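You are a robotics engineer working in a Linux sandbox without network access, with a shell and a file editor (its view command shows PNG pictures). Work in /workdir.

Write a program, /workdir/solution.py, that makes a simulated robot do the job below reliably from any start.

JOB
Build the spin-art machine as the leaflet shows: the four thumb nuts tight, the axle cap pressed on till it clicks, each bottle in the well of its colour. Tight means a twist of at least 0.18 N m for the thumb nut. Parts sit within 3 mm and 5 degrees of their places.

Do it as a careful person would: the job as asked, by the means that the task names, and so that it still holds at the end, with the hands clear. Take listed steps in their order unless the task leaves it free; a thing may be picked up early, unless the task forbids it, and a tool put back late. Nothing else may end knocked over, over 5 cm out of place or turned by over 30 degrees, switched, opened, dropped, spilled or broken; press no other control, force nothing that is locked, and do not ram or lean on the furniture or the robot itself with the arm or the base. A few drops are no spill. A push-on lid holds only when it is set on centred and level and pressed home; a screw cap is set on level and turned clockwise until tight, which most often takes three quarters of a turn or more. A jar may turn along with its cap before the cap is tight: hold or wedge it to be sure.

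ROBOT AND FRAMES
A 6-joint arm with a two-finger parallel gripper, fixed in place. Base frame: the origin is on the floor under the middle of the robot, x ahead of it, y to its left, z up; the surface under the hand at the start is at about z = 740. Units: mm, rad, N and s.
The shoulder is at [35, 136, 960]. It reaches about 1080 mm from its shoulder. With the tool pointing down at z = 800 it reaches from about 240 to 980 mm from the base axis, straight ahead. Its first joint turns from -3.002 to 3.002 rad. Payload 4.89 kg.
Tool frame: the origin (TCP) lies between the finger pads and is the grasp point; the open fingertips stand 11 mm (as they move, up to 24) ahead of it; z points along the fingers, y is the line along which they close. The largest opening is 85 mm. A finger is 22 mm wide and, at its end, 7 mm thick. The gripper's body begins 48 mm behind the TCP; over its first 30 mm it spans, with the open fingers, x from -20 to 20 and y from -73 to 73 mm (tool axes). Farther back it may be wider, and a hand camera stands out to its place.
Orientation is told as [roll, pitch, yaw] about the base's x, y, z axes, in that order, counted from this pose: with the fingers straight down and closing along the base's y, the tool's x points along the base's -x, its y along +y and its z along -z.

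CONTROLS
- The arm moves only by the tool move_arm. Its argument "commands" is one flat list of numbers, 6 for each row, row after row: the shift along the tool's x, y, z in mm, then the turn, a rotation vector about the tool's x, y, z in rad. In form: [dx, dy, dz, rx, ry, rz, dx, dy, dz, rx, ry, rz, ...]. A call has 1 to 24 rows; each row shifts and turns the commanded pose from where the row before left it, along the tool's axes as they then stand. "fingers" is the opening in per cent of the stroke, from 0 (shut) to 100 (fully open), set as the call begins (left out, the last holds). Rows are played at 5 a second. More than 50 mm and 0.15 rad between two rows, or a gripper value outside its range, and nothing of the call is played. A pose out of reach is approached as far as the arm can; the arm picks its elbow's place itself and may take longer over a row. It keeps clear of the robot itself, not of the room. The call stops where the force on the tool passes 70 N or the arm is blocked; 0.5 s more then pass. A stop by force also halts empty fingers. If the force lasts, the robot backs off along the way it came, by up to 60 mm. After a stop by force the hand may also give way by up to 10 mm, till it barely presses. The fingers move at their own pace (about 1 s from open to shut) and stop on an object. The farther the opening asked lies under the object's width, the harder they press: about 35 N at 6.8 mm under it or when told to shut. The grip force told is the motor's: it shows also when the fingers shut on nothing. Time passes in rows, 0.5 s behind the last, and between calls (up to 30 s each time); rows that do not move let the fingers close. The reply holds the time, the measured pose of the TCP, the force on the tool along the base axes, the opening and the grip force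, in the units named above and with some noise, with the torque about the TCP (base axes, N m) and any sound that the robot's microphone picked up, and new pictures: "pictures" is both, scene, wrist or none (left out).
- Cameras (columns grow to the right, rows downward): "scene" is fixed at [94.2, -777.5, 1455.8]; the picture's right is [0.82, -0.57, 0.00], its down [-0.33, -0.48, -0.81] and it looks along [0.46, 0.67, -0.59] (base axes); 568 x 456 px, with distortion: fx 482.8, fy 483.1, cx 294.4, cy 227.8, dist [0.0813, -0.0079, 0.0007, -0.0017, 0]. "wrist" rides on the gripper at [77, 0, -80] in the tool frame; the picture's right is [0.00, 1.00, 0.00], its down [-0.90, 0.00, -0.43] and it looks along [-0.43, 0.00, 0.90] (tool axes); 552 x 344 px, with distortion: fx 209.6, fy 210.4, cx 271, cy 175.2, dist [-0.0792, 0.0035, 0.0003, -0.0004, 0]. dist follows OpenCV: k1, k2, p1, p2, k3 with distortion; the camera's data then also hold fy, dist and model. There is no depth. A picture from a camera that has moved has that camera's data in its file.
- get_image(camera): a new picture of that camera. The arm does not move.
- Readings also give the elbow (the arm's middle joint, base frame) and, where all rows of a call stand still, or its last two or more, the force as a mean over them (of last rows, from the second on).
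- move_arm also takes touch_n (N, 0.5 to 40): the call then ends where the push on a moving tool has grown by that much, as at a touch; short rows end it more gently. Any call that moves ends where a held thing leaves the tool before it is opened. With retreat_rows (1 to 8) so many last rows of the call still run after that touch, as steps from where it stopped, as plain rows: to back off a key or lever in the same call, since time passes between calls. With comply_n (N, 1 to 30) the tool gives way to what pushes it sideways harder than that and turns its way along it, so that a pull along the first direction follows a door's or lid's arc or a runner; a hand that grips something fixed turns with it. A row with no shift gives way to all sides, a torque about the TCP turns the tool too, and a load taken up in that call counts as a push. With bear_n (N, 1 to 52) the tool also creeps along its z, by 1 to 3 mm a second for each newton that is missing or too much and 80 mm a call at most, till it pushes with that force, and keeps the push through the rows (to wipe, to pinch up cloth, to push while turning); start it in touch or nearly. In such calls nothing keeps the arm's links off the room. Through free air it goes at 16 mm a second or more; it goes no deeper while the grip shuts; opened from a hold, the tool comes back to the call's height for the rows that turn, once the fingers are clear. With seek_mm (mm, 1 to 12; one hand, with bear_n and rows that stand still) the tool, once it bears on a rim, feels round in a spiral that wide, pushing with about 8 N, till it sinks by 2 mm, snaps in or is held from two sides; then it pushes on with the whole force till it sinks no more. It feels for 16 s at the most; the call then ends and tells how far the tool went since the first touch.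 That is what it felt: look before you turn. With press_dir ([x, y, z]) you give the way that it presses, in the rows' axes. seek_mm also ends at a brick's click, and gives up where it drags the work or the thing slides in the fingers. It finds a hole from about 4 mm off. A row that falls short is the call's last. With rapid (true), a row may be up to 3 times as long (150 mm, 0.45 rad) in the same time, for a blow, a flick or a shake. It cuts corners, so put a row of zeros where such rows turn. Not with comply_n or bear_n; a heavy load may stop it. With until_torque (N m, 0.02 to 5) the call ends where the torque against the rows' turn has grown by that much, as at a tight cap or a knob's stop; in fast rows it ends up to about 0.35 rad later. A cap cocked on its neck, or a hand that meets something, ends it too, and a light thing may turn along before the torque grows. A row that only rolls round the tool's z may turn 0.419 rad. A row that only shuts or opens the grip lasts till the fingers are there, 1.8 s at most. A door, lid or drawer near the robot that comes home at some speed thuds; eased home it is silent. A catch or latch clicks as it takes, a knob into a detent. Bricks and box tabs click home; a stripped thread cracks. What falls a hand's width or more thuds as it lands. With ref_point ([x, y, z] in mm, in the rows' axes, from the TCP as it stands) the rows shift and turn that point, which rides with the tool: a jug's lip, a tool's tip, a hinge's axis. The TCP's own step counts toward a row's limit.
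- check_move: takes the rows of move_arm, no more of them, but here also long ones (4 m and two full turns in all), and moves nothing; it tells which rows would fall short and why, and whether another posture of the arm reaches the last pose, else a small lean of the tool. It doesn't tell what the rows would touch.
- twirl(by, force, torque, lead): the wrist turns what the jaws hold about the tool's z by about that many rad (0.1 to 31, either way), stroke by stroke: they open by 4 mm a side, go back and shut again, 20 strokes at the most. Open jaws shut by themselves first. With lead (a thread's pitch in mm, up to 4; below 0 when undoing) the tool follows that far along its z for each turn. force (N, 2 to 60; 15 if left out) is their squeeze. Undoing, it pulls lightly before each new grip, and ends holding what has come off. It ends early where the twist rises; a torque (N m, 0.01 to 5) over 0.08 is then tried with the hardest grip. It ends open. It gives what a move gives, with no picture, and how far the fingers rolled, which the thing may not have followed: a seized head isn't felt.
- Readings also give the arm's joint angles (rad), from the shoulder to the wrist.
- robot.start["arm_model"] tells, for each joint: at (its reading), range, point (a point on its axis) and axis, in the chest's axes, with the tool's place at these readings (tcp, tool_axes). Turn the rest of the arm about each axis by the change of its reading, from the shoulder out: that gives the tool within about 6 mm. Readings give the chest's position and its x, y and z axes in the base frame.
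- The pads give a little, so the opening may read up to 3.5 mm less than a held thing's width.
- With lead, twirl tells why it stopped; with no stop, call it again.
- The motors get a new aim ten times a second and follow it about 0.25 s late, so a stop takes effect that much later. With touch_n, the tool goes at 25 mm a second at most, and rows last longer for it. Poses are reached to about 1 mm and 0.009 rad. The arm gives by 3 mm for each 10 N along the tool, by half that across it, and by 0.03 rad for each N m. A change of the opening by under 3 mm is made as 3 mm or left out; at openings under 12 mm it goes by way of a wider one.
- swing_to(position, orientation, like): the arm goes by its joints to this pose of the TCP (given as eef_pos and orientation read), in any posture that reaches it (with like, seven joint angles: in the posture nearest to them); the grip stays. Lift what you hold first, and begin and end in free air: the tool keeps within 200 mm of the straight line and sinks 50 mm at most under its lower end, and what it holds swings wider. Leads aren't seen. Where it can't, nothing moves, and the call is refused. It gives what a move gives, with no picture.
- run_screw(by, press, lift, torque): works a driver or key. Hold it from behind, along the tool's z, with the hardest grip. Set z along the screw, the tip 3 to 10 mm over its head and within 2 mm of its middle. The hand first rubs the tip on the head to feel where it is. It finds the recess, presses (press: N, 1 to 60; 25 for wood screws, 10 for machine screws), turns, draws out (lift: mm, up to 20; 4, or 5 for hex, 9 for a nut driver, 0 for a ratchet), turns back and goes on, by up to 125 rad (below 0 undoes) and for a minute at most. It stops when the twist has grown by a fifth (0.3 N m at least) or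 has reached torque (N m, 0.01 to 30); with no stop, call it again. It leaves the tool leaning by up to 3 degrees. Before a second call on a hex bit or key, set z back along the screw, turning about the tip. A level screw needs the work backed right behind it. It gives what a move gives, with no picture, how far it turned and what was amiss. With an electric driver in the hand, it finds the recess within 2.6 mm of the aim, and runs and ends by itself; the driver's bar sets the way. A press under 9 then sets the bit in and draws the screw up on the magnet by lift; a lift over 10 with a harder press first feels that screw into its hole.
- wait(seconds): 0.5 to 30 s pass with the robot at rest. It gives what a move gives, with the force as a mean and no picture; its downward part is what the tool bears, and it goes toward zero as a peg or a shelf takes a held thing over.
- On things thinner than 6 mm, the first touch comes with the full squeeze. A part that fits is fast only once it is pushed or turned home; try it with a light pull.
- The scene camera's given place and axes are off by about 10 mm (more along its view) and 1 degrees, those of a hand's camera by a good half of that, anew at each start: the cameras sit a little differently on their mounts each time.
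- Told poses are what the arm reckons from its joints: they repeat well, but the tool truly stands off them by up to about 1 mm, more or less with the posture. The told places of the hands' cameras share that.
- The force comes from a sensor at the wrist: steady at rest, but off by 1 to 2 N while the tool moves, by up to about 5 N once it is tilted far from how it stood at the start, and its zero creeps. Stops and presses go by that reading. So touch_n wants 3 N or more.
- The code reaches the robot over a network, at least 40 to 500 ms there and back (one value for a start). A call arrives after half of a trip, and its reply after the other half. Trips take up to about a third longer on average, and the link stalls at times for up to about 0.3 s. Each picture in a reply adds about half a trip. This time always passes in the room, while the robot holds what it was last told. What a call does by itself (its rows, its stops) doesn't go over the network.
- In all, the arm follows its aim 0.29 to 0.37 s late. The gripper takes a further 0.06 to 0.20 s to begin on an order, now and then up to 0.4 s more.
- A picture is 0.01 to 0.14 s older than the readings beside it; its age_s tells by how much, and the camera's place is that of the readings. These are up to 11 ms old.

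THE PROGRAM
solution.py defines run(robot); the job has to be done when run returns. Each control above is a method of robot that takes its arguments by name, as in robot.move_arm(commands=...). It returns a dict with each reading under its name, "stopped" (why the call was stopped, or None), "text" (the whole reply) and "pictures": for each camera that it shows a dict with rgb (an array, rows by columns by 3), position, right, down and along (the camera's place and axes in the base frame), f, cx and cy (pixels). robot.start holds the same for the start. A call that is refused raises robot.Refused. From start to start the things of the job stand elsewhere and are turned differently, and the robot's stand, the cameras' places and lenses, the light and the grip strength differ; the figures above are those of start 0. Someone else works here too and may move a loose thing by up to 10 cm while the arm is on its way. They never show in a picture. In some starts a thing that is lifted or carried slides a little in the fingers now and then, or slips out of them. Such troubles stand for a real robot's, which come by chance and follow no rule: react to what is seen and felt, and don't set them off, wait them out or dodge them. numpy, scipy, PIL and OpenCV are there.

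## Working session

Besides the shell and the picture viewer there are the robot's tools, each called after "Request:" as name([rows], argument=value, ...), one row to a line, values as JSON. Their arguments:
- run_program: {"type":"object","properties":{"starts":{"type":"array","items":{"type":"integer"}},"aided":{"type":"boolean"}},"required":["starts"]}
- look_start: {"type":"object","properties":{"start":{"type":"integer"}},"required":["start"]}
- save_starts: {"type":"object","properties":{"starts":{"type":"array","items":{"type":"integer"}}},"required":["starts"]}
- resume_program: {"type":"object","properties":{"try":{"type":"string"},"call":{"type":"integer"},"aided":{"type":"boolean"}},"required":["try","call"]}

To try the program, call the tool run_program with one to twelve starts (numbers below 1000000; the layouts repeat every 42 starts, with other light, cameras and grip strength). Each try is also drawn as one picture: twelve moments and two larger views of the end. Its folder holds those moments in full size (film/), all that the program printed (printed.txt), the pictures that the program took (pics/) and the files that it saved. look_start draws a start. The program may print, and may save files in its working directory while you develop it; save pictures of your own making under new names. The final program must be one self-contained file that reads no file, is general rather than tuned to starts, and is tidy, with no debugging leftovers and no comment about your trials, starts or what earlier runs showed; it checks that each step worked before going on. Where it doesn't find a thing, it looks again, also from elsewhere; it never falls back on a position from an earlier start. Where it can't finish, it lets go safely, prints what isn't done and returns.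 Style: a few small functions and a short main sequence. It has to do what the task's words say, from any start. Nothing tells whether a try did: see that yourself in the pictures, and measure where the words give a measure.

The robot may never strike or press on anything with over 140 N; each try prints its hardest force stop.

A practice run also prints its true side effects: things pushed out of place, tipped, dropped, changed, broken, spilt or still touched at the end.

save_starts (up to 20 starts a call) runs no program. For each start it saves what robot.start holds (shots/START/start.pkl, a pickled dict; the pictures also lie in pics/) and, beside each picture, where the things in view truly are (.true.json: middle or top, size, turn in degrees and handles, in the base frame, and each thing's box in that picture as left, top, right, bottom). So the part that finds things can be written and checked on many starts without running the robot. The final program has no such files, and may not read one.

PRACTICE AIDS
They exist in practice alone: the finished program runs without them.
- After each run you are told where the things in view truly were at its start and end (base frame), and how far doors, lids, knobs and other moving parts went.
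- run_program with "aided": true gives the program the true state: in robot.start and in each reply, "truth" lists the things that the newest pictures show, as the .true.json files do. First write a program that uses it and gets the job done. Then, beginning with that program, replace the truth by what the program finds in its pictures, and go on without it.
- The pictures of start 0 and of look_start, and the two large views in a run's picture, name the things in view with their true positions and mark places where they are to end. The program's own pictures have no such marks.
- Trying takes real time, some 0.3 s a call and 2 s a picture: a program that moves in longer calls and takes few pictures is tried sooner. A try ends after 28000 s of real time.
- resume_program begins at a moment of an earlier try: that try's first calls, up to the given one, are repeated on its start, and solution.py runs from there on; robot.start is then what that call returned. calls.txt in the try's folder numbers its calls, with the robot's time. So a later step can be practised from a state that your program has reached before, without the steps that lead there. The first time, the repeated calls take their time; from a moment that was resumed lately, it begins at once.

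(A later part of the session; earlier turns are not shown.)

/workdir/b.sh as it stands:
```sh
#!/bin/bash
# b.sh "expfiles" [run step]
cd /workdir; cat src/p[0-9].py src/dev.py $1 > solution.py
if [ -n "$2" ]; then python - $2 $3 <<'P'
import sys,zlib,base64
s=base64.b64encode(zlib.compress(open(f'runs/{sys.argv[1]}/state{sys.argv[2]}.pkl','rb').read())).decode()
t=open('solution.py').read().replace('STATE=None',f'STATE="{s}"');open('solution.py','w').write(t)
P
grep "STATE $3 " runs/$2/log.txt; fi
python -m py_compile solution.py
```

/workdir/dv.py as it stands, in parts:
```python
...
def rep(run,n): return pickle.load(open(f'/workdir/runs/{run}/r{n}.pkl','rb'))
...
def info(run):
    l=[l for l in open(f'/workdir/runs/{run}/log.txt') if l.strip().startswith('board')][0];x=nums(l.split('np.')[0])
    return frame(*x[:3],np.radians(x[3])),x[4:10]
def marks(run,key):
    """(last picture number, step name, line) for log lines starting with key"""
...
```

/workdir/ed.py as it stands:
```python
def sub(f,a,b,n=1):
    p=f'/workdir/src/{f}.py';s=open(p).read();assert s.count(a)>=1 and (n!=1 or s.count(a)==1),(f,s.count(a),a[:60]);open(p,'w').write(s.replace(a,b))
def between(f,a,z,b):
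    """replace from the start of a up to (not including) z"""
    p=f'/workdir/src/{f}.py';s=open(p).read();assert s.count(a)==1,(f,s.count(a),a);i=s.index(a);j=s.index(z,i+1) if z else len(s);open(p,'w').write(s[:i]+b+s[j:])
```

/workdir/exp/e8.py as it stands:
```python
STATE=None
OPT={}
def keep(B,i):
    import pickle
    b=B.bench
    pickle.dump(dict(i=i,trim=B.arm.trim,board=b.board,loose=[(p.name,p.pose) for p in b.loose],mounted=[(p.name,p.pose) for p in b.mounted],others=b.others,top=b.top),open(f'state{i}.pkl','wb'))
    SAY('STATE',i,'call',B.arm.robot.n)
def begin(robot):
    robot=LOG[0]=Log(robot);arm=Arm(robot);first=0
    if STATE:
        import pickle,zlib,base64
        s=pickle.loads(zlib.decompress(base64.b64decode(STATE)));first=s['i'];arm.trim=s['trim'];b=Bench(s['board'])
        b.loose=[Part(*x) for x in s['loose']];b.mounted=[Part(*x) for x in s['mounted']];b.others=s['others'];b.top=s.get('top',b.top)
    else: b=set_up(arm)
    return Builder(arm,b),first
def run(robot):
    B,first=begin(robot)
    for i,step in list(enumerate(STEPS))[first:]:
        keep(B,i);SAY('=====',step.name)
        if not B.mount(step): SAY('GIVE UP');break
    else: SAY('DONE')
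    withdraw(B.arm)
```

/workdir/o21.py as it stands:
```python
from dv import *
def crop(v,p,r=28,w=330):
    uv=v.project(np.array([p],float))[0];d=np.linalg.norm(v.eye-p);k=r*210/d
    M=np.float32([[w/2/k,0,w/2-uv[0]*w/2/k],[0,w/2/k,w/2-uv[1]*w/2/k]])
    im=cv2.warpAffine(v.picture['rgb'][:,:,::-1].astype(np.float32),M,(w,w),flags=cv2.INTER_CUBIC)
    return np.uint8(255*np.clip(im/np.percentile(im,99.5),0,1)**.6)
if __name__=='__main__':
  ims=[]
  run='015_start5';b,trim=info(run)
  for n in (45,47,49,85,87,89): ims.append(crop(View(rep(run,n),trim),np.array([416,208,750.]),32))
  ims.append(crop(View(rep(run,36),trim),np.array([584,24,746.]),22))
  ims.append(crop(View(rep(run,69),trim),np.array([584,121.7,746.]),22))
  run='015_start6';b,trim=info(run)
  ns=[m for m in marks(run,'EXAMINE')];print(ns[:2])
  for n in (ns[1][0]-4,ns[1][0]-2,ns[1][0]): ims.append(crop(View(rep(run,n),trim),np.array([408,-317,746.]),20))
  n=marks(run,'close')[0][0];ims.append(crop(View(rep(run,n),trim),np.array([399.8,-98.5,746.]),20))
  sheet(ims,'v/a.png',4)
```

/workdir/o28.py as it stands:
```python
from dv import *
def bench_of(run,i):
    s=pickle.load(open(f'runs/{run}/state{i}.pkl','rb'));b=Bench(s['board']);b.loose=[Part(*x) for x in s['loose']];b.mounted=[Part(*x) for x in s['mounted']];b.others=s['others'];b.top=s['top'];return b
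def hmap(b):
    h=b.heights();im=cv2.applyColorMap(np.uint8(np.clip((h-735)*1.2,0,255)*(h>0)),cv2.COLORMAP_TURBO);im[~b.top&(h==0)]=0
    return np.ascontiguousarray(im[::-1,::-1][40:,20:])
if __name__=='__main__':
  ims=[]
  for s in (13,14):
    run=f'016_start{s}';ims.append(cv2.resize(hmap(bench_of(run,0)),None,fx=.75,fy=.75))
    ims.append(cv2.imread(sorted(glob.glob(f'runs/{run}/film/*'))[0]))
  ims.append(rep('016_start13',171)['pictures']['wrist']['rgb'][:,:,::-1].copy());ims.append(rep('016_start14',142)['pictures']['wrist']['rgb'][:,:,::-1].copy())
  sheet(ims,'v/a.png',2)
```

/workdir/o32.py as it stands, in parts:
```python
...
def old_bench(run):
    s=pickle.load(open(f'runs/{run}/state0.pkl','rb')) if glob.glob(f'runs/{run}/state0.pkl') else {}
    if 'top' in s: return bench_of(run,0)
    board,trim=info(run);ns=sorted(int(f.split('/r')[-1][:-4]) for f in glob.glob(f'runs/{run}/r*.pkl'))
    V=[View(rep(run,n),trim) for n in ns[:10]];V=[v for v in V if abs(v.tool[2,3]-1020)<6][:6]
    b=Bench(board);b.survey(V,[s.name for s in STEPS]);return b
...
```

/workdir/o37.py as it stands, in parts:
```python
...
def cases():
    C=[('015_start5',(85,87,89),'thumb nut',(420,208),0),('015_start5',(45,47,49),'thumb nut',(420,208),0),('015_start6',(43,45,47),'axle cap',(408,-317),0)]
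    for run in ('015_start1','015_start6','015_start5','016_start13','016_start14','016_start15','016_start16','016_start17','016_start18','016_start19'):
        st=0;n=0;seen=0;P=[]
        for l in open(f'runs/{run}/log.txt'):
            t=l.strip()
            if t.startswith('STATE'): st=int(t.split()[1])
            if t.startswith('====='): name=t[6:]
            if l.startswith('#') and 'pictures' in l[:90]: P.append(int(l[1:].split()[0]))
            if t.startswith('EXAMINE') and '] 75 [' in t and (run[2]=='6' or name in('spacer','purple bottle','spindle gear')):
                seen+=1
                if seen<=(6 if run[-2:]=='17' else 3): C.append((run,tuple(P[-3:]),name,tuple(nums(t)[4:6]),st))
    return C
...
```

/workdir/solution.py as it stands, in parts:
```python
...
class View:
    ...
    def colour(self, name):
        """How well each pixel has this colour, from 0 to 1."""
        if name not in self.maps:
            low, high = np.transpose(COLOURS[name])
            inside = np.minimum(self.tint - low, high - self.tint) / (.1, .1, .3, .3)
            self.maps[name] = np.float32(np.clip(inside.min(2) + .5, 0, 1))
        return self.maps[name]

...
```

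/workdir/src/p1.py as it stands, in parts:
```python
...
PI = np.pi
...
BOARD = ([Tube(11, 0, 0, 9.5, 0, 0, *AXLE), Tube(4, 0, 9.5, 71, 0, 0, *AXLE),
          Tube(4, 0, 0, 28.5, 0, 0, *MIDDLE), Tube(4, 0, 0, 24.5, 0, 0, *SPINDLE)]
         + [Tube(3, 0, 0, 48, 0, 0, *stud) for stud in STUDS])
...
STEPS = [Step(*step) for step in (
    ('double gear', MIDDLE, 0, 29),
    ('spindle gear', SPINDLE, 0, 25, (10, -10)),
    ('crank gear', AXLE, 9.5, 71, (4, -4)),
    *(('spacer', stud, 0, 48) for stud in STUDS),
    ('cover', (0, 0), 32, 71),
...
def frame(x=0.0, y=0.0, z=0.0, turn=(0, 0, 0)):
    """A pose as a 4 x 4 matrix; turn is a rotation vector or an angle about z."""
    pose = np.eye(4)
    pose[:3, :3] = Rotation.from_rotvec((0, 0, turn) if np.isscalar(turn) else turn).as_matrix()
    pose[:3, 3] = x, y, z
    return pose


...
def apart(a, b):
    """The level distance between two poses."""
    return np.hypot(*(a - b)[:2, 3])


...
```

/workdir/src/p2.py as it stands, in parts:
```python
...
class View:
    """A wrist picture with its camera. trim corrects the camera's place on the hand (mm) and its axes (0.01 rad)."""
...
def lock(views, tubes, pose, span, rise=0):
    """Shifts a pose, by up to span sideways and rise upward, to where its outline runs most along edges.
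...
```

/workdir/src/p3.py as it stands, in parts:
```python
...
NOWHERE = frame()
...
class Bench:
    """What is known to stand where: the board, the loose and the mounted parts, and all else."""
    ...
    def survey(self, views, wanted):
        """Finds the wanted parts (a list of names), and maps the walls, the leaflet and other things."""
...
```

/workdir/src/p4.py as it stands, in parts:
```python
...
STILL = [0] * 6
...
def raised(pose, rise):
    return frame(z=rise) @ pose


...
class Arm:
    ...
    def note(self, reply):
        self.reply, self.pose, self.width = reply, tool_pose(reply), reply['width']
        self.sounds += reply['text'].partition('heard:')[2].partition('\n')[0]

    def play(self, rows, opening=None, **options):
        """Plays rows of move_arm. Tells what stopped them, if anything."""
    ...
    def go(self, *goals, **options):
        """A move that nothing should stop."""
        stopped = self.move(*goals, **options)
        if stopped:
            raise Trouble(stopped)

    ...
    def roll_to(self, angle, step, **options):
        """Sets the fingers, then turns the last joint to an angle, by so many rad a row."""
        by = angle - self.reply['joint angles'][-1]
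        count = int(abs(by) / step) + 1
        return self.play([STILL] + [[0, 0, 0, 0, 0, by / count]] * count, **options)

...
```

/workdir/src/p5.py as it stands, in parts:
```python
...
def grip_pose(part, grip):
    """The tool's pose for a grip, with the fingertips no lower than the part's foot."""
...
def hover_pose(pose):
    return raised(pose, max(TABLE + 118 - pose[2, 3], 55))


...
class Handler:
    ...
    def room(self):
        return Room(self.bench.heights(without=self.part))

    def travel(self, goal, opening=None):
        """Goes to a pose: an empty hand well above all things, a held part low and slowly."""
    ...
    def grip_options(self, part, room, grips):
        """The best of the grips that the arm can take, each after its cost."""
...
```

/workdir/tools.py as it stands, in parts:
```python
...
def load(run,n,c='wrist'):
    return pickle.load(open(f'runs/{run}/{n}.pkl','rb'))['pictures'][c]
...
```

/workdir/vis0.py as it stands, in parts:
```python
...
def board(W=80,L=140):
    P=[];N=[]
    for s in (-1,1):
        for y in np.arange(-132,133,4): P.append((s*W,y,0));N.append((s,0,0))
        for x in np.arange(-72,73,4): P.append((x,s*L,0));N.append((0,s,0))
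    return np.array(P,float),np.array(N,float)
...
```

```bash
cd /workdir && python - <<'E'
from ed import *
between('p6',"    collars = [sum(","    board[2, 3] = feel_height","""    board = max(board, board @ frame(turn=PI), key=lambda pose: lock(close, BOARD[:2], pose, 2.4)[1])
""")
E
cat > o47.py <<'E'
# survey regression: compare with the state saved by the run
from dv import *
import sys
for run in sys.argv[1:]:
    f=f'runs/{run}/log.txt';board,trim=info(run)
    ns=[int(l[1:].split()[0]) for l in open(f) if l.startswith('#') and 'pictures' in l[:90]]
    end=[m[0] for m in marks(run,'board')][0];ns=[n for n in ns if n<=end][-11:-5]
    wide=[View(rep(run,n),trim) for n in ns];b=Bench(board);t=time.time();b.survey(wide,[s.name for s in STEPS]);t=time.time()-t
    old=pickle.load(open(f'runs/{run}/state0.pkl','rb'))['loose']
    bad=[(p.name,p.pose[:2,3]) for p in b.loose if min(apart(p.pose,q) for n,q in old if n==p.name)>2 or p.pose is NOWHERE]
    print(run,round(t,1),bad)
E
python o47.py $(ls runs | grep -E "^01[67]") & (timeout 560 python o37.py > v/o37.txt 2>&1; tail -40 v/o37.txt); wait
```

```text
016_start12 21.1 [('crank gear', array([545.18, -70.86]))]
016_start13 20.7 []
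016_start14 21.3 []
016_start15 18.8 []
016_start16 19.3 []
016_start17 19.9 []
016_start18 19.3 []
016_start19 16.0 []
017_start20 17.3 []
017_start21 17.6 []
017_start22 18.4 []
017_start23 19.7 []
017_start24 21.4 []
017_start25 21.1 []
017_start26 19.2 []
017_start27 18.9 [('crank gear', array([ 504.45, -185.33]))]
017_start28 15.6 []
017_start29 17.2 []
```

```bash
cd /workdir && cat v/o37.txt | tail -5; for s in 20 21 22 23 24 25 26 28 29; do echo "== $s $(grep TIGHT runs/017_start$s/log.txt | awk '{printf "%s:%s>%s(%s,%s) ",$2,$3,$4,$5,$6}') $(grep PRESS runs/017_start$s/log.txt | cut -c1-90)"; done; cat runs/017_start20/printed.txt; grep -hE "SEEK|TWIST" runs/017_start*/log.txt | cut -c1-120; grep -h RESULT runs/017*/log.txt | awk '{k=$2; for(i=1;i<=NF;i++) if($i=="gap") g=$(i+1); a[k]=a[k]" "g} END{for(k in a) print k,a[k]}'
```

```text
== 20 0.27:-0.02>-0.19(36.1,True) 0.27:-0.02>-0.15(35.7,True) 0.27:-0.01>-0.19(35.8,True) 0.27:-0.02>-0.21(35.9,True)      PRESS 10.0 [-4.3, 0.3, 19.5]  snap
== 21 0.27:0.02>-0.07(29.0,True) 0.27:-0.01>-0.1(28.6,True) 0.27:-0.01>-0.11(28.7,True) 0.27:-0.01>-0.14(29.2,True)      PRESS 12.5 [-6.7, -0.6, 24.3]  snap
== 22 0.27:0.03>-0.17(37.9,True) 0.27:0.04>-0.08(38.0,True) 0.27:0.01>-0.17(37.5,True) 0.27:0.03>-0.03(38.1,True)      PRESS 10.0 [-3.5, 2.0, 17.9]  snap
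== 23 0.27:-0.01>-0.13(36.2,True) 0.27:-0.01>-0.22(35.3,True) 0.27:0.0>-0.24(35.6,True) 0.27:0.0>-0.24(35.6,True)      PRESS 10.0 [-2.3, -1.2, 20.2]  snap
== 24 0.27:0.02>-0.18(30.6,True) 0.27:0.01>-0.1(30.8,True) 0.27:0.02>-0.04(30.1,True) 0.27:0.01>-0.11(30.6,True)      PRESS 10.0 [-4.3, 1.2, 18.8]  snap
== 25 0.27:0.0>-0.19(40.1,True) 0.27:-0.01>-0.2(39.6,True) 0.27:-0.01>-0.17(39.8,True) 0.27:0.0>-0.19(40.1,True)      PRESS 12.5 [-2.3, 1.2, 23.3]  snap
== 26 0.27:0.01>-0.19(40.0,True) 0.27:0.01>-0.08(39.2,True) 0.27:0.02>-0.08(40.3,True) 0.27:0.01>-0.2(39.9,True)      PRESS 10.0 [-5.5, 1.6, 18.4]  snap
== 28 0.27:0.01>-0.09(42.4,True) 0.27:0.01>-0.16(42.3,True) 0.27:0.02>-0.19(43.1,True) 0.27:0.01>-0.09(42.8,True)      PRESS 10.0 [-3.9, -1.0, 19.0]  snap
== 29 0.27:0.02>-0.13(27.4,True) 0.27:0.01>0.14(26.2,False) 0.22:0.02>-0.15(27.1,True) 0.27:0.01>-0.01(26.3,True) 0.27:0.0>-0.11(26.6,True)      PRESS 12.5 [-6.5, 2.6, 26.2]  snap
    SEEK gap 1.4 [ 0.27 -1.11] it sank and bears agai
    SEEK gap -0.4 [-0.23  0.89] it sank and bears agai
    SEEK gap -0.4 [ 0.51 -1.36] it sank and bears agai
    SEEK gap 0.4 [-0.33  0.15] it sank and bears agai
    SEEK gap 1.2 [-0.86 -0.53] it sank and bears agai
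    SEEK gap -0.3 [ 0.04 -2.49] it sank and bears agai
    SEEK gap 1.1 [-0.33 -1.91] it sank and bears agai
    SEEK gap -1.4 [ 0.21 -2.16] it sank and bears agai
    SEEK gap -0.4 [-2.22 -0.89] it sank and bears agai
    SEEK gap -0.8 [0.83 0.14] it sank and bears agai
    SEEK gap -0.4 [0.13 1.25] it sank and bears agai
    SEEK gap 1.1 [0.12 0.2 ] it sank and bears agai
    SEEK gap 0.6 [ 0.54 -1.41] it sank and bears agai
    SEEK gap 1.0 [-1.17  0.31] 
    SEEK gap -0.6 [-0.53 -1.06] it sank and bears agai
    SEEK gap -0.2 [ 0.93 -1.07] it sank and bears agai
    SEEK gap -1.3 [ 3.44 -2.08] it sank and bears agai
    SEEK gap -0.7 [-1.39 -0.55] it sank and bears agai
    SEEK gap 0.0 [0.86 1.48] it sank and bears agai
    SEEK gap 0.2 [-0.94 -1.16] it sank and bears agai
    SEEK gap 0.5 [-3.87 -0.63] it sank and bears agai
    SEEK gap -1.5 [-0.1  -2.33] it sank and bears agai
    SEEK gap 0.9 [-0.74 -0.12] it sank and bears agai
    SEEK gap -0.8 [-4.96  3.08] 
    SEEK gap 0.1 [-4.29 -2.22] it sank and bears agai
    SEEK gap -1.1 [-0.23 -0.55] it sank and bears agai
    SEEK gap -0.0 [0.38 1.31] it sank and bears agai
    SEEK gap -0.1 [-0.01 -0.77] it sank and bears agai
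    SEEK gap 0.2 [ 0.53 -0.12] it sank and bears agai
    SEEK gap -0.1 [-0.25 -0.02] it sank and bears agai
    SEEK gap 3.8 [-0.23  0.32] it sank and bears agai
    SEEK gap 0.3 [-2.02  0.62] it sank and bears agai
    SEEK gap -0.7 [-0.72 -1.75] it sank and bears agai
    SEEK gap 1.8 [-0.13 -1.3 ] it sank and bears agai
    SEEK gap -1.9 [ 0.62 -0.48] it sank and bears agai
    SEEK gap -0.1 [-2.53 -1.5 ] it sank and bears agai
    SEEK gap -1.0 [-0.85 -0.94] it sank and bears agai
    SEEK gap -1.0 [-0.04 -2.23] 
    SEEK gap -0.6 [-1.43 -0.54] it sank and bears agai
orange  0.8 1.8 2.1 1.4 1.5 1.6 1.6 0.9 1.6
spacer  35.0 -0.1 47.9 35.6 1.0 0.9 0.5 0.1 0.4 35.0 0.5 0.8 0.2 46.6 46.4 46.3 0.2 -0.3 0.4 -0.1 0.6 -1.0 0.1 1.1 0.6 1.0 0.5 46.3 34.5 0.2 0.5 0.1 1.0 0.5 0.7 -0.3
spindle  1.8 1.3 1.1 1.2 0.3 0.7 1.2 1.6 0.6 0.1
purple  0.8 1.4 1.3 14.6 1.3 0.5 1.0 0.9 1.4
axle  5.8 -0.9 6.8 5.4 6.4 6.6 -0.4 5.7 5.9
turntable  7.8 -0.0 4.9 7.0 0.3 0.2 0.2 -0.0 4.9
thumb  6.2 0.5 0.8 -0.3 6.3 0.5 0.1 0.1 5.6 0.4 0.3 0.1 -0.4 -0.4 0.2 -0.5 4.8 -0.3 -0.6 -0.5 0.5 -0.8 -0.1 -0.7 0.8 -0.3 0.0 0.4 -0.2 -0.5 5.0 -1.3 0.4 0.3 0.3 -0.1
crank  63.5 0.7 1.4 0.7 1.3 0.4 1.3 11.3 1.4 1.0 1.2 0.2 1.7 0.5 1.1 0.8 2.0 0.9
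canvas  0.9 0.6 1.9 1.8 1.3 0.0 1.3 2.2 1.9
double  0.6 0.2 0.3 0.4 0.4 -0.2 0.1 0.1 0.2 0.6
cover  5.9 2.7 4.1 16.7 4.1 17.6 19.6 5.5 2.2
splash  0.7 0.7 1.1 0.7 0.6 10.2 0.4 10.1 1.0
```

```bash
cd /workdir; grep -B8 -A3 "TIGHT" runs/017_start29/log.txt | sed -n 1,60p | cut -c1-260
```

```text
#207 move_arm n=24 {'until_torque': 0.12, 'fingers': 17.65} -> t=424.9 p=[721.0, -83.7, 831.3] o=[-0.007, -0.004, -3.105] F=[0.9, 2.6, -0.1] T=[-0.06, -0.12, 0.11] w=25.2 g=24.3 stop=None 
#208 move_arm n=1 {'until_torque': 0.12, 'fingers': 17.65} -> t=425.8 p=[720.8, -83.7, 831.3] o=[-0.004, -0.005, 3.056] F=[0.9, 2.9, -0.1] T=[0.03, -0.11, 0.16] w=25.2 g=24.6 stop=None 
#209 move_arm n=16 {'fingers': 41.18} -> t=429.9 p=[721.2, -84.4, 831.6] o=[0.002, 0.0, 2.571] F=[-0.1, 0.3, 0.0] T=[-0.05, -0.04, 0.01] w=35.6 g=0.0 stop=None 
#210 move_arm n=24 {'until_torque': 0.12, 'fingers': 17.65} -> t=431.4 p=[721.4, -84.0, 831.7] o=[0.0, 0.0, 2.55] F=[-0.6, -0.2, 0.1] T=[0.08, -0.06, -0.11] w=25.2 g=26.8 stop=stopped in row 3: the torque grew by the amount asked; the commanded pose is now the
    TURNED 38.1 [0.08, -0.06, -0.11]
#211 move_arm n=2 {'fingers': 41.18} -> t=432.8 p=[721.4, -84.0, 831.7] o=[0.0, 0.0, 2.55] F=[-0.32, 0.1, -0.32] T=[-0.02, -0.08, 0.02] w=35.6 g=0.0 stop=None 
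#212 move_arm n=2 {'fingers': 0.0} -> t=434.3 p=[721.4, -84.0, 831.7] o=[0.0, 0.0, 2.55] F=[-0.37, 0.06, -0.18] T=[0.18, -0.11, -0.01] w=25.2 g=26.3 stop=None 
#213 move_arm n=24 {'until_torque': 0.27} -> t=438.3 p=[721.4, -84.2, 831.7] o=[0.0, 0.0, 2.356] F=[-0.6, 0.1, 0.2] T=[0.01, -0.07, -0.13] w=25.2 g=27.4 stop=stopped in row 9: the torque grew by the amount asked; the commanded pose is now the measured one 
    TIGHT 0.27 0.02 -0.13 27.4 True
#214 move_arm n=2 {'fingers': 39.65} -> t=439.6 p=[721.4, -84.2, 831.7] o=[0.0, 0.0, 2.356] F=[-0.16, 0.17, -0.01] T=[0.0, -0.01, 0.0] w=34.4 g=0.1 stop=None 
#215 move_arm n=4 {} -> t=441.0 p=[721.2, -84.2, 861.6] o=[0.0, 0.0, 2.356] F=[0.0, 0.6, -0.3] T=[-0.08, -0.01, 0.0] w=34.4 g=0.1 stop=None 
#216 move_arm n=1 {'pictures': 'wrist'} -> t=441.9 p=[721.2, -84.2, 861.5] o=[0.0, 0.0, 2.356] F=[-0.1, 0.33, -0.41] T=[-0.02, -0.02, 0.0] w=34.4 g=0.1 stop=None 
--
#242 move_arm n=16 {'until_torque': 0.12, 'fingers': 17.65} -> t=518.8 p=[596.2, 163.5, 829.7] o=[0.0, 0.0, -2.843] F=[-0.1, 0.1, -2.5] T=[-0.01, -0.08, -0.01] w=25.5 g=24.6 stop=None 
#243 move_arm n=16 {'fingers': 41.18} -> t=523.8 p=[596.0, 163.1, 830.4] o=[0.003, -0.004, 2.958] F=[-0.1, 0.5, -0.1] T=[-0.07, -0.01, 0.02] w=34.7 g=0.2 stop=None 
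#244 move_arm n=7 {'until_torque': 0.12, 'fingers': 17.65} -> t=526.2 p=[596.7, 163.6, 830.1] o=[0.002, -0.002, 0.519] F=[0.9, 3.0, 0.2] T=[-0.06, -0.13, 0.03] w=26.0 g=26.5 stop=None 
#245 move_arm n=24 {'until_torque': 0.12, 'fingers': 17.65} -> t=531.7 p=[596.4, 163.4, 829.7] o=[0.0, 0.0, -2.295] F=[-0.3, 0.2, 0.3] T=[0.0, 0.04, -0.09] w=25.5 g=26.5 stop=stopped in row 24: the torque grew by the amount asked; the commanded pose is now the
    TURNED 37.8 [0.0, 0.04, -0.09]
#246 move_arm n=5 {'fingers': 41.18} -> t=533.8 p=[596.5, 163.4, 829.8] o=[0.002, -0.002, -0.939] F=[-0.7, 0.3, -0.2] T=[-0.02, -0.1, 0.01] w=34.7 g=0.1 stop=None 
#247 move_arm n=2 {'fingers': 0.0} -> t=535.3 p=[596.6, 163.4, 829.8] o=[0.002, -0.002, -0.939] F=[-0.53, 0.24, 0.11] T=[0.01, -0.08, 0.04] w=25.5 g=26.3 stop=None 
#248 move_arm n=24 {'until_torque': 0.27} -> t=544.0 p=[596.6, 163.9, 828.8] o=[0.0, 0.002, -1.614] F=[-0.1, 0.3, -1.4] T=[-0.06, -0.23, 0.14] w=24.9 g=26.2 stop=None 
    TIGHT 0.27 0.01 0.14 26.2 False
#249 move_arm n=3 {'fingers': 41.18} -> t=546.3 p=[596.5, 163.7, 829.9] o=[0.002, 0.004, -0.953] F=[-0.3, 0.3, 0.1] T=[-0.03, -0.06, 0.02] w=35.3 g=0.1 stop=None 
#250 move_arm n=2 {'fingers': 0.0} -> t=547.8 p=[596.5, 163.7, 830.0] o=[0.002, 0.004, -0.953] F=[-0.28, 0.15, 0.51] T=[0.06, -0.19, 0.07] w=25.5 g=27.8 stop=None 
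#251 move_arm n=24 {'until_torque': 0.22} -> t=550.5 p=[596.5, 163.8, 830.0] o=[0.002, 0.004, -1.106] F=[0.2, 0.3, 0.0] T=[-0.01, 0.03, -0.15] w=25.2 g=27.1 stop=stopped in row 7: the torque grew by the amount asked; the commanded pose is now the measured one 
    TIGHT 0.22 0.02 -0.15 27.1 True
#252 move_arm n=2 {'fingers': 39.65} -> t=551.8 p=[596.5, 163.8, 830.0] o=[0.001, 0.003, -1.098] F=[-0.29, 0.1, -0.07] T=[0.01, -0.05, 0.0] w=34.4 g=0.0 stop=None 
#253 move_arm n=4 {} -> t=553.2 p=[596.5, 163.7, 860.3] o=[0.001, 0.002, -1.098] F=[-0.5, -0.1, -0.3] T=[0.02, -0.09, 0.01] w=34.4 g=0.1 stop=None 
#254 move_arm n=1 {'pictures': 'wrist'} -> t=554.1 p=[596.4, 163.7, 860.1] o=[0.001, 0.003, -1.098] F=[-0.45, -0.13, -0.38] T=[0.01, -0.08, 0.01] w=34.4 g=0.0 stop=None 
--
#283 move_arm n=10 {'until_torque': 0.12, 'fingers': 17.65} -> t=635.9 p=[592.4, -81.0, 829.4] o=[0.0, 0.005, -0.956] F=[-3.6, 1.7, 1.0] T=[0.02, -0.03, 0.04] w=25.5 g=26.0 stop=None 
#284 move_arm n=20 {'until_torque': 0.12, 'fingers': 17.65} -> t=641.5 p=[592.9, -81.3, 829.0] o=[-0.002, -0.002, 2.981] F=[0.0, 0.1, -0.2] T=[-0.06, -0.06, 0.0] w=25.5 g=25.7 stop=None 
#285 move_arm n=16 {'fingers': 41.18} -> t=646.6 p=[593.3, -81.1, 829.8] o=[0.002, 0.0, 2.499] F=[-0.7, 0.3, 0.3] T=[-0.05, -0.11, 0.02] w=35.6 g=0.1 stop=None 
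#286 move_arm n=24 {'until_torque': 0.12, 'fingers': 17.65} -> t=648.8 p=[592.9, -82.0, 830.0] o=[0.003, 0.0, 2.04] F=[-0.4, 0.2, -0.1] T=[-0.04, -0.04, -0.16] w=25.2 g=26.7 stop=stopped in row 7: the torque grew by the amount asked; the commanded pose is now 
    TURNED 37.8 [-0.04, -0.04, -0.16]
#287 move_arm n=2 {'fingers': 41.18} -> t=650.3 p=[592.9, -82.0, 830.0] o=[0.003, 0.0, 2.049] F=[-0.25, 0.47, -0.15] T=[-0.09, -0.03, 0.01] w=35.6 g=0.0 stop=None 
#288 move_arm n=2 {'fingers': 0.0} -> t=651.7 p=[592.9, -82.0, 830.0] o=[0.003, 0.0, 2.049] F=[-0.27, 0.45, 0.16] T=[-0.05, 0.12, -0.03] w=25.2 g=26.9 stop=None 
#289 move_arm n=24 {'until_torque': 0.27} -> t=654.5 p=[592.8, -82.0, 830.0] o=[0.003, 0.002, 1.938] F=[-0.6, 0.6, 0.6] T=[-0.1, -0.17, -0.01] w=25.2 g=26.3 stop=stopped in row 6: the torque grew by the amount asked; the commanded pose is now the measured one 
    TIGHT 0.27 0.01 -0.01 26.3 True
#290 move_arm n=2 {'fingers': 39.65} -> t=656.0 p=[592.8, -82.0, 830.0] o=[0.003, 0.002, 1.939] F=[-0.44, 0.62, 0.38] T=[-0.08, -0.08, 0.01] w=34.4 g=0.0 stop=None 
#291 move_arm n=4 {} -> t=657.4 p=[592.5, -81.7, 860.3] o=[0.003, 0.002, 1.939] F=[-0.4, 0.3, -0.4] T=[-0.04, -0.06, 0.01] w=34.4 g=0.1 stop=None 
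#292 move_arm n=1 {'pictures': 'wrist'} -> t=658.3 p=[592.5, -81.7, 860.1] o=[0.003, 0.002, 1.939] F=[-0.47, 0.32, -0.44] T=[-0.05, -0.1, 0.01] w=34.4 g=0.0 stop=None 
--
#318 move_arm n=16 {'until_torque': 0.12, 'fingers': 17.65} -> t=732.6 p=[723.1, 162.3, 829.9] o=[-0.005, -0.007, -2.859] F=[-1.1, 4.4, -0.2] T=[-0.09, -0.08, 0.04] w=25.2 g=24.7 stop=None 
#319 move_arm n=16 {'fingers': 41.18} -> t=736.9 p=[722.8, 161.5, 831.1] o=[0.004, -0.004, 2.941] F=[0.0, 0.1, -0.3] T=[-0.01, -0.01, 0.01] w=35.3 g=0.1 stop=None 
#320 move_arm n=7 {'until_torque': 0.12, 'fingers': 17.65} -> t=739.4 p=[722.4, 162.0, 830.7] o=[0.005, 0.003, 0.67] F=[-3.6, 2.5, 0.2] T=[-0.07, -0.11, 0.05] w=25.2 g=24.4 stop=None 
#321 move_arm n=24 {'until_torque': 0.12, 'fingers': 17.65} -> t=745.1 p=[722.6, 162.2, 830.2] o=[-0.002, -0.003, -2.199] F=[-1.6, 0.7, 0.4] T=[0.02, -0.1, -0.13] w=25.2 g=24.4 stop=stopped in row 24: the torque grew by the amount asked; the commanded pose is 
    TURNED 37.9 [0.02, -0.1, -0.13]
#322 move_arm n=5 {'fingers': 41.18} -> t=747.2 p=[722.8, 162.1, 830.3] o=[-0.007, 0.002, -0.946] F=[-0.5, 0.5, -0.1] T=[-0.07, -0.1, 0.0] w=35.6 g=0.1 stop=None 
#323 move_arm n=2 {'fingers': 0.0} -> t=748.6 p=[722.8, 162.1, 830.3] o=[-0.007, 0.002, -0.948] F=[-0.47, 0.55, 0.12] T=[-0.15, 0.03, -0.01] w=26.0 g=26.5 stop=None 
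#324 move_arm n=24 {'until_torque': 0.27} -> t=754.4 p=[722.6, 162.5, 830.2] o=[-0.003, 0.003, -1.293] F=[-0.1, 0.3, 0.1] T=[0.01, -0.02, -0.11] w=25.2 g=26.6 stop=stopped in row 14: the torque grew by the amount asked; the commanded pose is now the measured o
    TIGHT 0.27 0.0 -0.11 26.6 True
#325 move_arm n=2 {'fingers': 39.65} -> t=755.8 p=[722.5, 162.5, 830.2] o=[-0.003, 0.004, -1.285] F=[-0.28, 0.21, 0.13] T=[-0.03, -0.04, 0.02] w=34.4 g=0.1 stop=None 
#326 move_arm n=4 {} -> t=757.3 p=[722.9, 162.7, 860.5] o=[-0.003, 0.004, -1.285] F=[-0.5, 0.6, -0.5] T=[-0.07, -0.09, 0.01] w=34.4 g=0.0 stop=None 
#327 move_arm n=1 {'pictures': 'wrist'} -> t=758.2 p=[722.9, 162.7, 860.4] o=[-0.003, 0.004, -1.285] F=[-0.47, 0.57, -0.35] T=[-0.03, -0.06, 0.01] w=34.4 g=0.1 stop=None 
```

```bash
cd /workdir && cat > exp/e9.py <<'E'
def run(robot):
    B,first=begin(robot);arm=B.arm
    for part in [p for p in B.bench.mounted if p.name=='thumb nut']:
        B.part=part
        grip=B.grip_options(part,B.room(),part.kind.grips)[0][1]
        pose=grip_pose(part,grip)
        B.travel(hover_pose(pose),opening=36);arm.go(raised(pose,20));arm.go(pose,step=5)
        def yaw():
            arm.play([STILL],pictures='wrist')
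            t=[t for t in arm.reply['truth']['things' ] if t['name']=='thumb nut'] if isinstance(arm.reply['truth'],dict) else [t for t in arm.reply['truth'] if t['name']=='thumb nut']
            return [x['yaw'] for x in t if np.hypot(*(np.array(x['centre'][:2])-part.pose[:2,3]))<10]
        y0=yaw();arm.grip(0);out=[];a0=arm.reply['joint angles'][-1]
        for k in range(24):
            arm.play([[0,0,0,0,0,.006],STILL,STILL])
            out.append(f"{arm.reply['joint angles'][-1]-a0:.3f}:{arm.reply['wrist_torque'][2]:.2f}"+(str(yaw()) if k%3==2 else ''))
        arm.grip(36);print(y0,*out,yaw());arm.go(raised(pose,40))
E
./b.sh "exp/e8.py exp/e9.py" 017_start29 12
```

```text
    STATE 12 call 329
```

Request:
resume_program(try="017_start29", call=329, aided=true)

```text
start 29: the program ran to its end; ended at 962 s after 160 calls; force stops 0; side effects: none; picture: runs/026_start29/film.png
truly, at the start (base frame, mm): spindle gear middle [628.0, -291.0, 769.0], turned 119.0 degrees; double gear middle [602.0, -400.0, 755.0], turned -57.0 degrees; crank gear middle [492.0, -152.0, 765.0], turned -97.0 degrees; spacer middle [536.0, 471.0, 756.0], turned -55.0 degrees; spacer middle [776.0, 125.0, 756.0], turned 110.0 degrees; spacer middle [902.0, 288.0, 756.0], turned 3.0 degrees; spacer middle [801.0, 178.0, 756.0], turned -172.0 degrees; gear cover middle [678.0, 320.0, 750.0], turned 0.0 degrees; splash guard middle [769.0, -193.0, 760.0], turned -89.0 degrees; turntable middle [932.0, -299.0, 750.0], turned -31.0 degrees; round canvas middle [450.0, 452.0, 748.0], turned 95.0 degrees; crank middle [791.0, 12.0, 760.0], turned 54.0 degrees; dropper bottle middle [788.0, 484.0, 780.0], turned 90.0 degrees; dropper bottle middle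 [682.0, 435.0, 780.0], turned -158.0 degrees; thumb nut middle [472.0, 188.0, 746.0], turned 118.0 degrees; thumb nut middle [445.0, 84.0, 746.0], turned -49.0 degrees
truly, at the end (base frame, mm): spindle gear middle [658.0, 101.0, 797.0], turned 27.0 degrees; double gear middle [657.0, 43.0, 783.0], turned -92.0 degrees; crank gear middle [657.0, -20.0, 803.0], turned 29.0 degrees; spacer middle [592.0, -81.0, 784.0], turned -168.0 degrees; spacer middle [718.0, -84.0, 784.0], turned 116.0 degrees; spacer middle [723.0, 163.0, 784.0], turned -94.0 degrees; spacer middle [597.0, 165.0, 784.0], turned 73.0 degrees; gear cover middle [658.0, 40.0, 810.0], turned -91.0 degrees; splash guard middle [769.0, -193.0, 760.0], turned -89.0 degrees; turntable middle [932.0, -299.0, 750.0], turned -31.0 degrees; round canvas middle [450.0, 452.0, 748.0], turned 95.0 degrees; crank middle [791.0, 12.0, 760.0], turned 54.0 degrees; dropper bottle middle [788.0, 484.0, 780.0], turned 90.0 degrees; dropper bottle middle [682.0, 435.0, 780.0], turned -158.0 degrees; thumb nut middle [597.0, 165.0, 810.0], turned 130.0 degrees; thumb nut middle [723.0, 163.0, 810.0], turned 3.0 degrees
[] 0.002:0.01 0.005:0.14 0.011:0.09[] 0.014:-0.03 0.019:0.14 0.026:0.08[] 0.033:0.08 0.040:0.18 0.042:0.01[] 0.051:0.14 0.058:0.09 0.059:0.01[] 0.066:0.05 0.073:0.15 0.080:0.07[] 0.084:-0.05 0.093:0.06 0.100:0.05[] 0.103:-0.07 0.112:0.07 0.119:0.07[] 0.122:-0.05 0.129:0.04 0.131:-0.02[] []
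[132.0] 0.001:0.01 0.007:0.10 0.010:0.08[132.0] 0.017:0.11 0.024:0.07 0.029:0.11[132.0] 0.034:0.12 0.040:0.10 0.047:0.19[132.0] 0.052:0.18 0.057:0.09 0.064:0.14[132.0] 0.069:0.19 0.073:0.13 0.078:0.17[131.0] 0.092:0.20 0.096:0.17 0.097:0.23[131.0] 0.104:0.18 0.113:0.27 0.116:0.25[130.0] 0.123:0.23 0.127:0.19 0.137:0.23[130.0] [130.0]
[] 0.000:0.01 0.011:0.00 0.019:0.05[] 0.021:-0.01 0.032:-0.01 0.032:-0.06[] 0.040:-0.01 0.047:0.10 0.051:-0.06[] 0.056:0.14 0.063:0.14 0.068:0.15[] 0.072:0.02 0.079:0.17 0.084:0.13[] 0.091:0.18 0.096:0.13 0.102:0.08[] 0.108:0.12 0.114:0.15 0.119:0.21[] 0.126:0.13 0.131:0.16 0.136:0.22[] []
[3.0] 0.000:-0.03 0.007:0.05 0.014:0.10[3.0] 0.016:-0.02 0.023:0.13 0.030:0.07[3.0] 0.033:0.06 0.038:0.06 0.045:0.08[3.0] 0.054:0.14 0.056:-0.01 0.063:0.13[2.0] 0.073:0.06 0.075:-0.01 0.082:0.06[2.0] 0.091:0.04 0.094:0.05 0.101:0.06[2.0] 0.105:0.06 0.112:0.06 0.122:-0.02[3.0] 0.124:-0.11 0.133:0.03 0.134:-0.03[3.0] [3.0]
```

```bash
cd /workdir && cat > exp/e9.py <<'E'
def run(robot):
    B,first=begin(robot);arm=B.arm
    for part in [p for p in B.bench.mounted if p.name=='thumb nut']:
        B.part=part
        grip=B.grip_options(part,B.room(),part.kind.grips)[0][1]
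        pose=grip_pose(part,grip)
        B.travel(hover_pose(pose),opening=36);arm.go(raised(pose,20));arm.go(pose,step=5)
        def yaw():
            arm.play([STILL],pictures='wrist')
            t=arm.reply['truth'];t=t['things'] if isinstance(t,dict) else t
            return ([int(x['yaw']) for x in t if x['name']=='thumb nut' and np.hypot(*(np.array(x['centre'][:2])-part.pose[:2,3]))<10]+[None])[0]
        def tq(n=4):
            out=[]
            for k in range(n):
                arm.play([STILL]);out.append(arm.reply['wrist_torque'][2])
            return out
        y0=yaw()
        if y0 is None: arm.go(raised(pose,40));continue
        print('nut',part.pose[:2,3],'left at',y0)
        arm.roll_to(0,.41,opening=36)
        for k in range(3):
            arm.grip(0);arm.roll_to(arm.reply['joint angles'][-1]+.5,.03);print(' roll',arm.reply['wrist_torque'][2],tq(2),yaw());arm.grip(36)
        r=robot.twirl(by=1.5,torque=.4);arm.note(r);print(' twirl',r['text'].split('\n')[0][:200],r['stopped'],yaw())
        arm.roll_to(1,.41,opening=36);arm.grip(0)
        for k in range(5):
            arm.play([[0,0,0,0,0,-.05]]*4);print(' undo',tq(2),yaw())
        arm.grip(36);arm.grip(0)
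        for k in range(24):
            arm.play([[0,0,0,0,0,.025]]*2);t0=arm.reply['wrist_torque'][2];print(' on',round(arm.reply['joint angles'][-1],3),t0,tq(3),yaw())
        arm.grip(36);arm.go(raised(arm.pose,40))
E
./b.sh "exp/e8.py exp/e9.py" 017_start29 12
```

```text
    STATE 12 call 329
```

Request:
resume_program(try="017_start29", call=329, aided=true)

```text
start 29: the program ran to its end; ended at 1165 s after 352 calls; force stops 0; side effects: none; picture: runs/027_start29/film.png
truly, at the start (base frame, mm): spindle gear middle [628.0, -291.0, 769.0], turned 119.0 degrees; double gear middle [602.0, -400.0, 755.0], turned -57.0 degrees; crank gear middle [492.0, -152.0, 765.0], turned -97.0 degrees; spacer middle [536.0, 471.0, 756.0], turned -55.0 degrees; spacer middle [776.0, 125.0, 756.0], turned 110.0 degrees; spacer middle [902.0, 288.0, 756.0], turned 3.0 degrees; spacer middle [801.0, 178.0, 756.0], turned -172.0 degrees; gear cover middle [678.0, 320.0, 750.0], turned 0.0 degrees; splash guard middle [769.0, -193.0, 760.0], turned -89.0 degrees; turntable middle [932.0, -299.0, 750.0], turned -31.0 degrees; round canvas middle [450.0, 452.0, 748.0], turned 95.0 degrees; crank middle [791.0, 12.0, 760.0], turned 54.0 degrees; dropper bottle middle [788.0, 484.0, 780.0], turned 90.0 degrees; dropper bottle middle [682.0, 435.0, 780.0], turned -158.0 degrees; thumb nut middle [472.0, 188.0, 746.0], turned 118.0 degrees; thumb nut middle [445.0, 84.0, 746.0], turned -49.0 degrees
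truly, at the end (base frame, mm): spindle gear middle [658.0, 101.0, 797.0], turned 27.0 degrees; double gear middle [657.0, 43.0, 783.0], turned -92.0 degrees; crank gear middle [657.0, -20.0, 803.0], turned 29.0 degrees; spacer middle [592.0, -81.0, 784.0], turned -168.0 degrees; spacer middle [718.0, -84.0, 784.0], turned 116.0 degrees; spacer middle [723.0, 163.0, 784.0], turned -94.0 degrees; spacer middle [597.0, 165.0, 784.0], turned 73.0 degrees; gear cover middle [658.0, 40.0, 810.0], turned -91.0 degrees; splash guard middle [769.0, -193.0, 760.0], turned -89.0 degrees; turntable middle [932.0, -299.0, 750.0], turned -31.0 degrees; round canvas middle [450.0, 452.0, 748.0], turned 95.0 degrees; crank middle [791.0, 12.0, 760.0], turned 54.0 degrees; dropper bottle middle [788.0, 484.0, 780.0], turned 90.0 degrees; dropper bottle middle [682.0, 435.0, 780.0], turned -158.0 degrees; thumb nut middle [597.0, 165.0, 810.0], turned 128.0 degrees; thumb nut middle [723.0, 162.0, 810.0], turned -4.0 degrees
nut [597.25 164.94] left at 132
 roll 0.13 [0.07, -0.04] 129
 roll 0.19 [0.12, 0.12] 128
 roll 0.19 [0.09, 0.07] 128
 twirl clock: 820.6 None 127
 undo [0.06, 0.16] 127
 undo [-0.12, -0.11] 131
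 undo [0.05, -0.02] 142
 undo [0.03, 0.0] 154
 undo [0.02, 0.0] 166
 on 0.054 0.03 [0.02, 0.02, -0.01] 163
 on 0.099 0.02 [0.0, -0.01, 0.0] 160
 on 0.154 0.04 [0.01, -0.01, -0.01] 157
 on 0.199 0.01 [0.0, 0.0, 0.01] 155
 on 0.253 0.03 [-0.01, 0.0, 0.0] 152
 on 0.3 0.0 [-0.04, -0.05, -0.03] 149
 on 0.353 -0.01 [0.0, 0.06, 0.07] 147
 on 0.4 0.09 [0.0, 0.04, 0.03] 144
 on 0.447 0.15 [0.13, -0.02, -0.03] 142
 on 0.496 0.21 [0.05, 0.12, 0.06] 139
 on 0.543 0.22 [0.16, 0.05, 0.09] 137
 on 0.592 0.25 [0.17, 0.13, 0.07] 135
 on 0.642 0.25 [0.1, 0.06, 0.06] 133
 on 0.695 0.3 [0.15, 0.14, 0.16] 131
 on 0.744 0.34 [0.16, 0.18, 0.15] 129
 on 0.792 0.3 [0.17, 0.12, 0.1] 129
 on 0.845 0.26 [0.14, 0.13, 0.14] 129
 on 0.892 0.24 [0.18, 0.06, 0.06] 128
 on 0.948 0.23 [0.09, 0.04, 0.05] 128
 on 0.998 0.17 [0.1, 0.07, -0.02] 128
 on 1.051 0.16 [0.02, 0.04, 0.05] 128
 on 1.098 0.03 [0.03, -0.04, -0.04] 128
 on 1.147 0.06 [-0.02, -0.08, -0.07] 128
 on 1.199 0.17 [0.11, 0.06, 0.04] 128
nut [723.23 162.73] left at 3
 roll 0.3 [0.14, 0.21] -3
 roll 0.28 [0.17, 0.14] -4
 roll 0.39 [0.25, 0.16] -5
 twirl clock: 1023.5 None -5
 undo [-0.16, -0.06] -2
 undo [-0.04, 0.0] 10
 undo [-0.01, -0.01] 21
 undo [0.01, -0.02] 33
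 undo [-0.01, -0.01] 44
 on 0.051 0.01 [0.0, 0.01, -0.02] 42
 on 0.099 0.04 [-0.01, -0.01, 0.0] 39
 on 0.148 0.03 [0.03, -0.02, -0.02] 37
 on 0.197 0.01 [0.0, 0.0, 0.0] 34
 on 0.253 0.02 [0.01, 0.0, 0.0] 31
 on 0.298 0.02 [0.01, 0.01, 0.01] 28
 on 0.346 0.03 [0.0, 0.0, -0.01] 26
 on 0.401 0.02 [0.0, 0.01, 0.0] 23
 on 0.449 0.03 [0.01, 0.0, -0.01] 20
 on 0.499 0.06 [0.0, -0.01, -0.03] 17
 on 0.546 0.09 [0.07, 0.05, 0.04] 15
 on 0.597 0.11 [0.07, -0.02, 0.02] 12
 on 0.642 0.14 [0.1, 0.04, 0.01] 9
 on 0.695 0.18 [0.11, 0.03, 0.07] 7
 on 0.74 0.23 [0.14, 0.06, 0.04] 5
 on 0.794 0.24 [0.11, 0.13, 0.08] 3
 on 0.843 0.29 [0.21, 0.14, 0.09] 1
 on 0.887 0.32 [0.13, 0.14, 0.13] -1
 on 0.941 0.33 [0.19, 0.16, 0.13] -3
 on 0.986 0.29 [0.17, 0.13, 0.14] -3
 on 1.037 0.22 [0.21, 0.19, 0.12] -3
 on 1.093 0.26 [0.14, 0.1, 0.08] -4
 on 1.143 0.18 [0.13, 0.08, 0.03] -4
 on 1.194 0.21 [0.08, 0.07, 0.01] -4
```

```bash
cd /workdir; cat $(ls -td runs/*/ | head -1)printed.txt
```

```text
nut [597.25 164.94] left at 132
 roll 0.13 [0.07, -0.04] 129
 roll 0.19 [0.12, 0.12] 128
 roll 0.19 [0.09, 0.07] 128
 twirl clock: 820.6 None 127
 undo [0.06, 0.16] 127
 undo [-0.12, -0.11] 131
 undo [0.05, -0.02] 142
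 undo [0.03, 0.0] 154
 undo [0.02, 0.0] 166
 on 0.054 0.03 [0.02, 0.02, -0.01] 163
 on 0.099 0.02 [0.0, -0.01, 0.0] 160
 on 0.154 0.04 [0.01, -0.01, -0.01] 157
 on 0.199 0.01 [0.0, 0.0, 0.01] 155
 on 0.253 0.03 [-0.01, 0.0, 0.0] 152
 on 0.3 0.0 [-0.04, -0.05, -0.03] 149
 on 0.353 -0.01 [0.0, 0.06, 0.07] 147
 on 0.4 0.09 [0.0, 0.04, 0.03] 144
 on 0.447 0.15 [0.13, -0.02, -0.03] 142
 on 0.496 0.21 [0.05, 0.12, 0.06] 139
 on 0.543 0.22 [0.16, 0.05, 0.09] 137
 on 0.592 0.25 [0.17, 0.13, 0.07] 135
 on 0.642 0.25 [0.1, 0.06, 0.06] 133
 on 0.695 0.3 [0.15, 0.14, 0.16] 131
 on 0.744 0.34 [0.16, 0.18, 0.15] 129
 on 0.792 0.3 [0.17, 0.12, 0.1] 129
 on 0.845 0.26 [0.14, 0.13, 0.14] 129
 on 0.892 0.24 [0.18, 0.06, 0.06] 128
 on 0.948 0.23 [0.09, 0.04, 0.05] 128
 on 0.998 0.17 [0.1, 0.07, -0.02] 128
 on 1.051 0.16 [0.02, 0.04, 0.05] 128
 on 1.098 0.03 [0.03, -0.04, -0.04] 128
 on 1.147 0.06 [-0.02, -0.08, -0.07] 128
 on 1.199 0.17 [0.11, 0.06, 0.04] 128
nut [723.23 162.73] left at 3
 roll 0.3 [0.14, 0.21] -3
 roll 0.28 [0.17, 0.14] -4
 roll 0.39 [0.25, 0.16] -5
 twirl clock: 1023.5 None -5
 undo [-0.16, -0.06] -2
 undo [-0.04, 0.0] 10
 undo [-0.01, -0.01] 21
 undo [0.01, -0.02] 33
 undo [-0.01, -0.01] 44
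 on 0.051 0.01 [0.0, 0.01, -0.02] 42
 on 0.099 0.04 [-0.01, -0.01, 0.0] 39
 on 0.148 0.03 [0.03, -0.02, -0.02] 37
 on 0.197 0.01 [0.0, 0.0, 0.0] 34
 on 0.253 0.02 [0.01, 0.0, 0.0] 31
 on 0.298 0.02 [0.01, 0.01, 0.01] 28
 on 0.346 0.03 [0.0, 0.0, -0.01] 26
 on 0.401 0.02 [0.0, 0.01, 0.0] 23
 on 0.449 0.03 [0.01, 0.0, -0.01] 20
 on 0.499 0.06 [0.0, -0.01, -0.03] 17
 on 0.546 0.09 [0.07, 0.05, 0.04] 15
 on 0.597 0.11 [0.07, -0.02, 0.02] 12
 on 0.642 0.14 [0.1, 0.04, 0.01] 9
 on 0.695 0.18 [0.11, 0.03, 0.07] 7
 on 0.74 0.23 [0.14, 0.06, 0.04] 5
 on 0.794 0.24 [0.11, 0.13, 0.08] 3
 on 0.843 0.29 [0.21, 0.14, 0.09] 1
 on 0.887 0.32 [0.13, 0.14, 0.13] -1
 on 0.941 0.33 [0.19, 0.16, 0.13] -3
 on 0.986 0.29 [0.17, 0.13, 0.14] -3
 on 1.037 0.22 [0.21, 0.19, 0.12] -3
 on 1.093 0.26 [0.14, 0.1, 0.08] -4
 on 1.143 0.18 [0.13, 0.08, 0.03] -4
 on 1.194 0.21 [0.08, 0.07, 0.01] -4
```

```bash
cd /workdir
./b.sh "exp/e8.py"; grep -n "STATE=" solution.py | cut -c1-50
```

```text
1583:STATE=None
```

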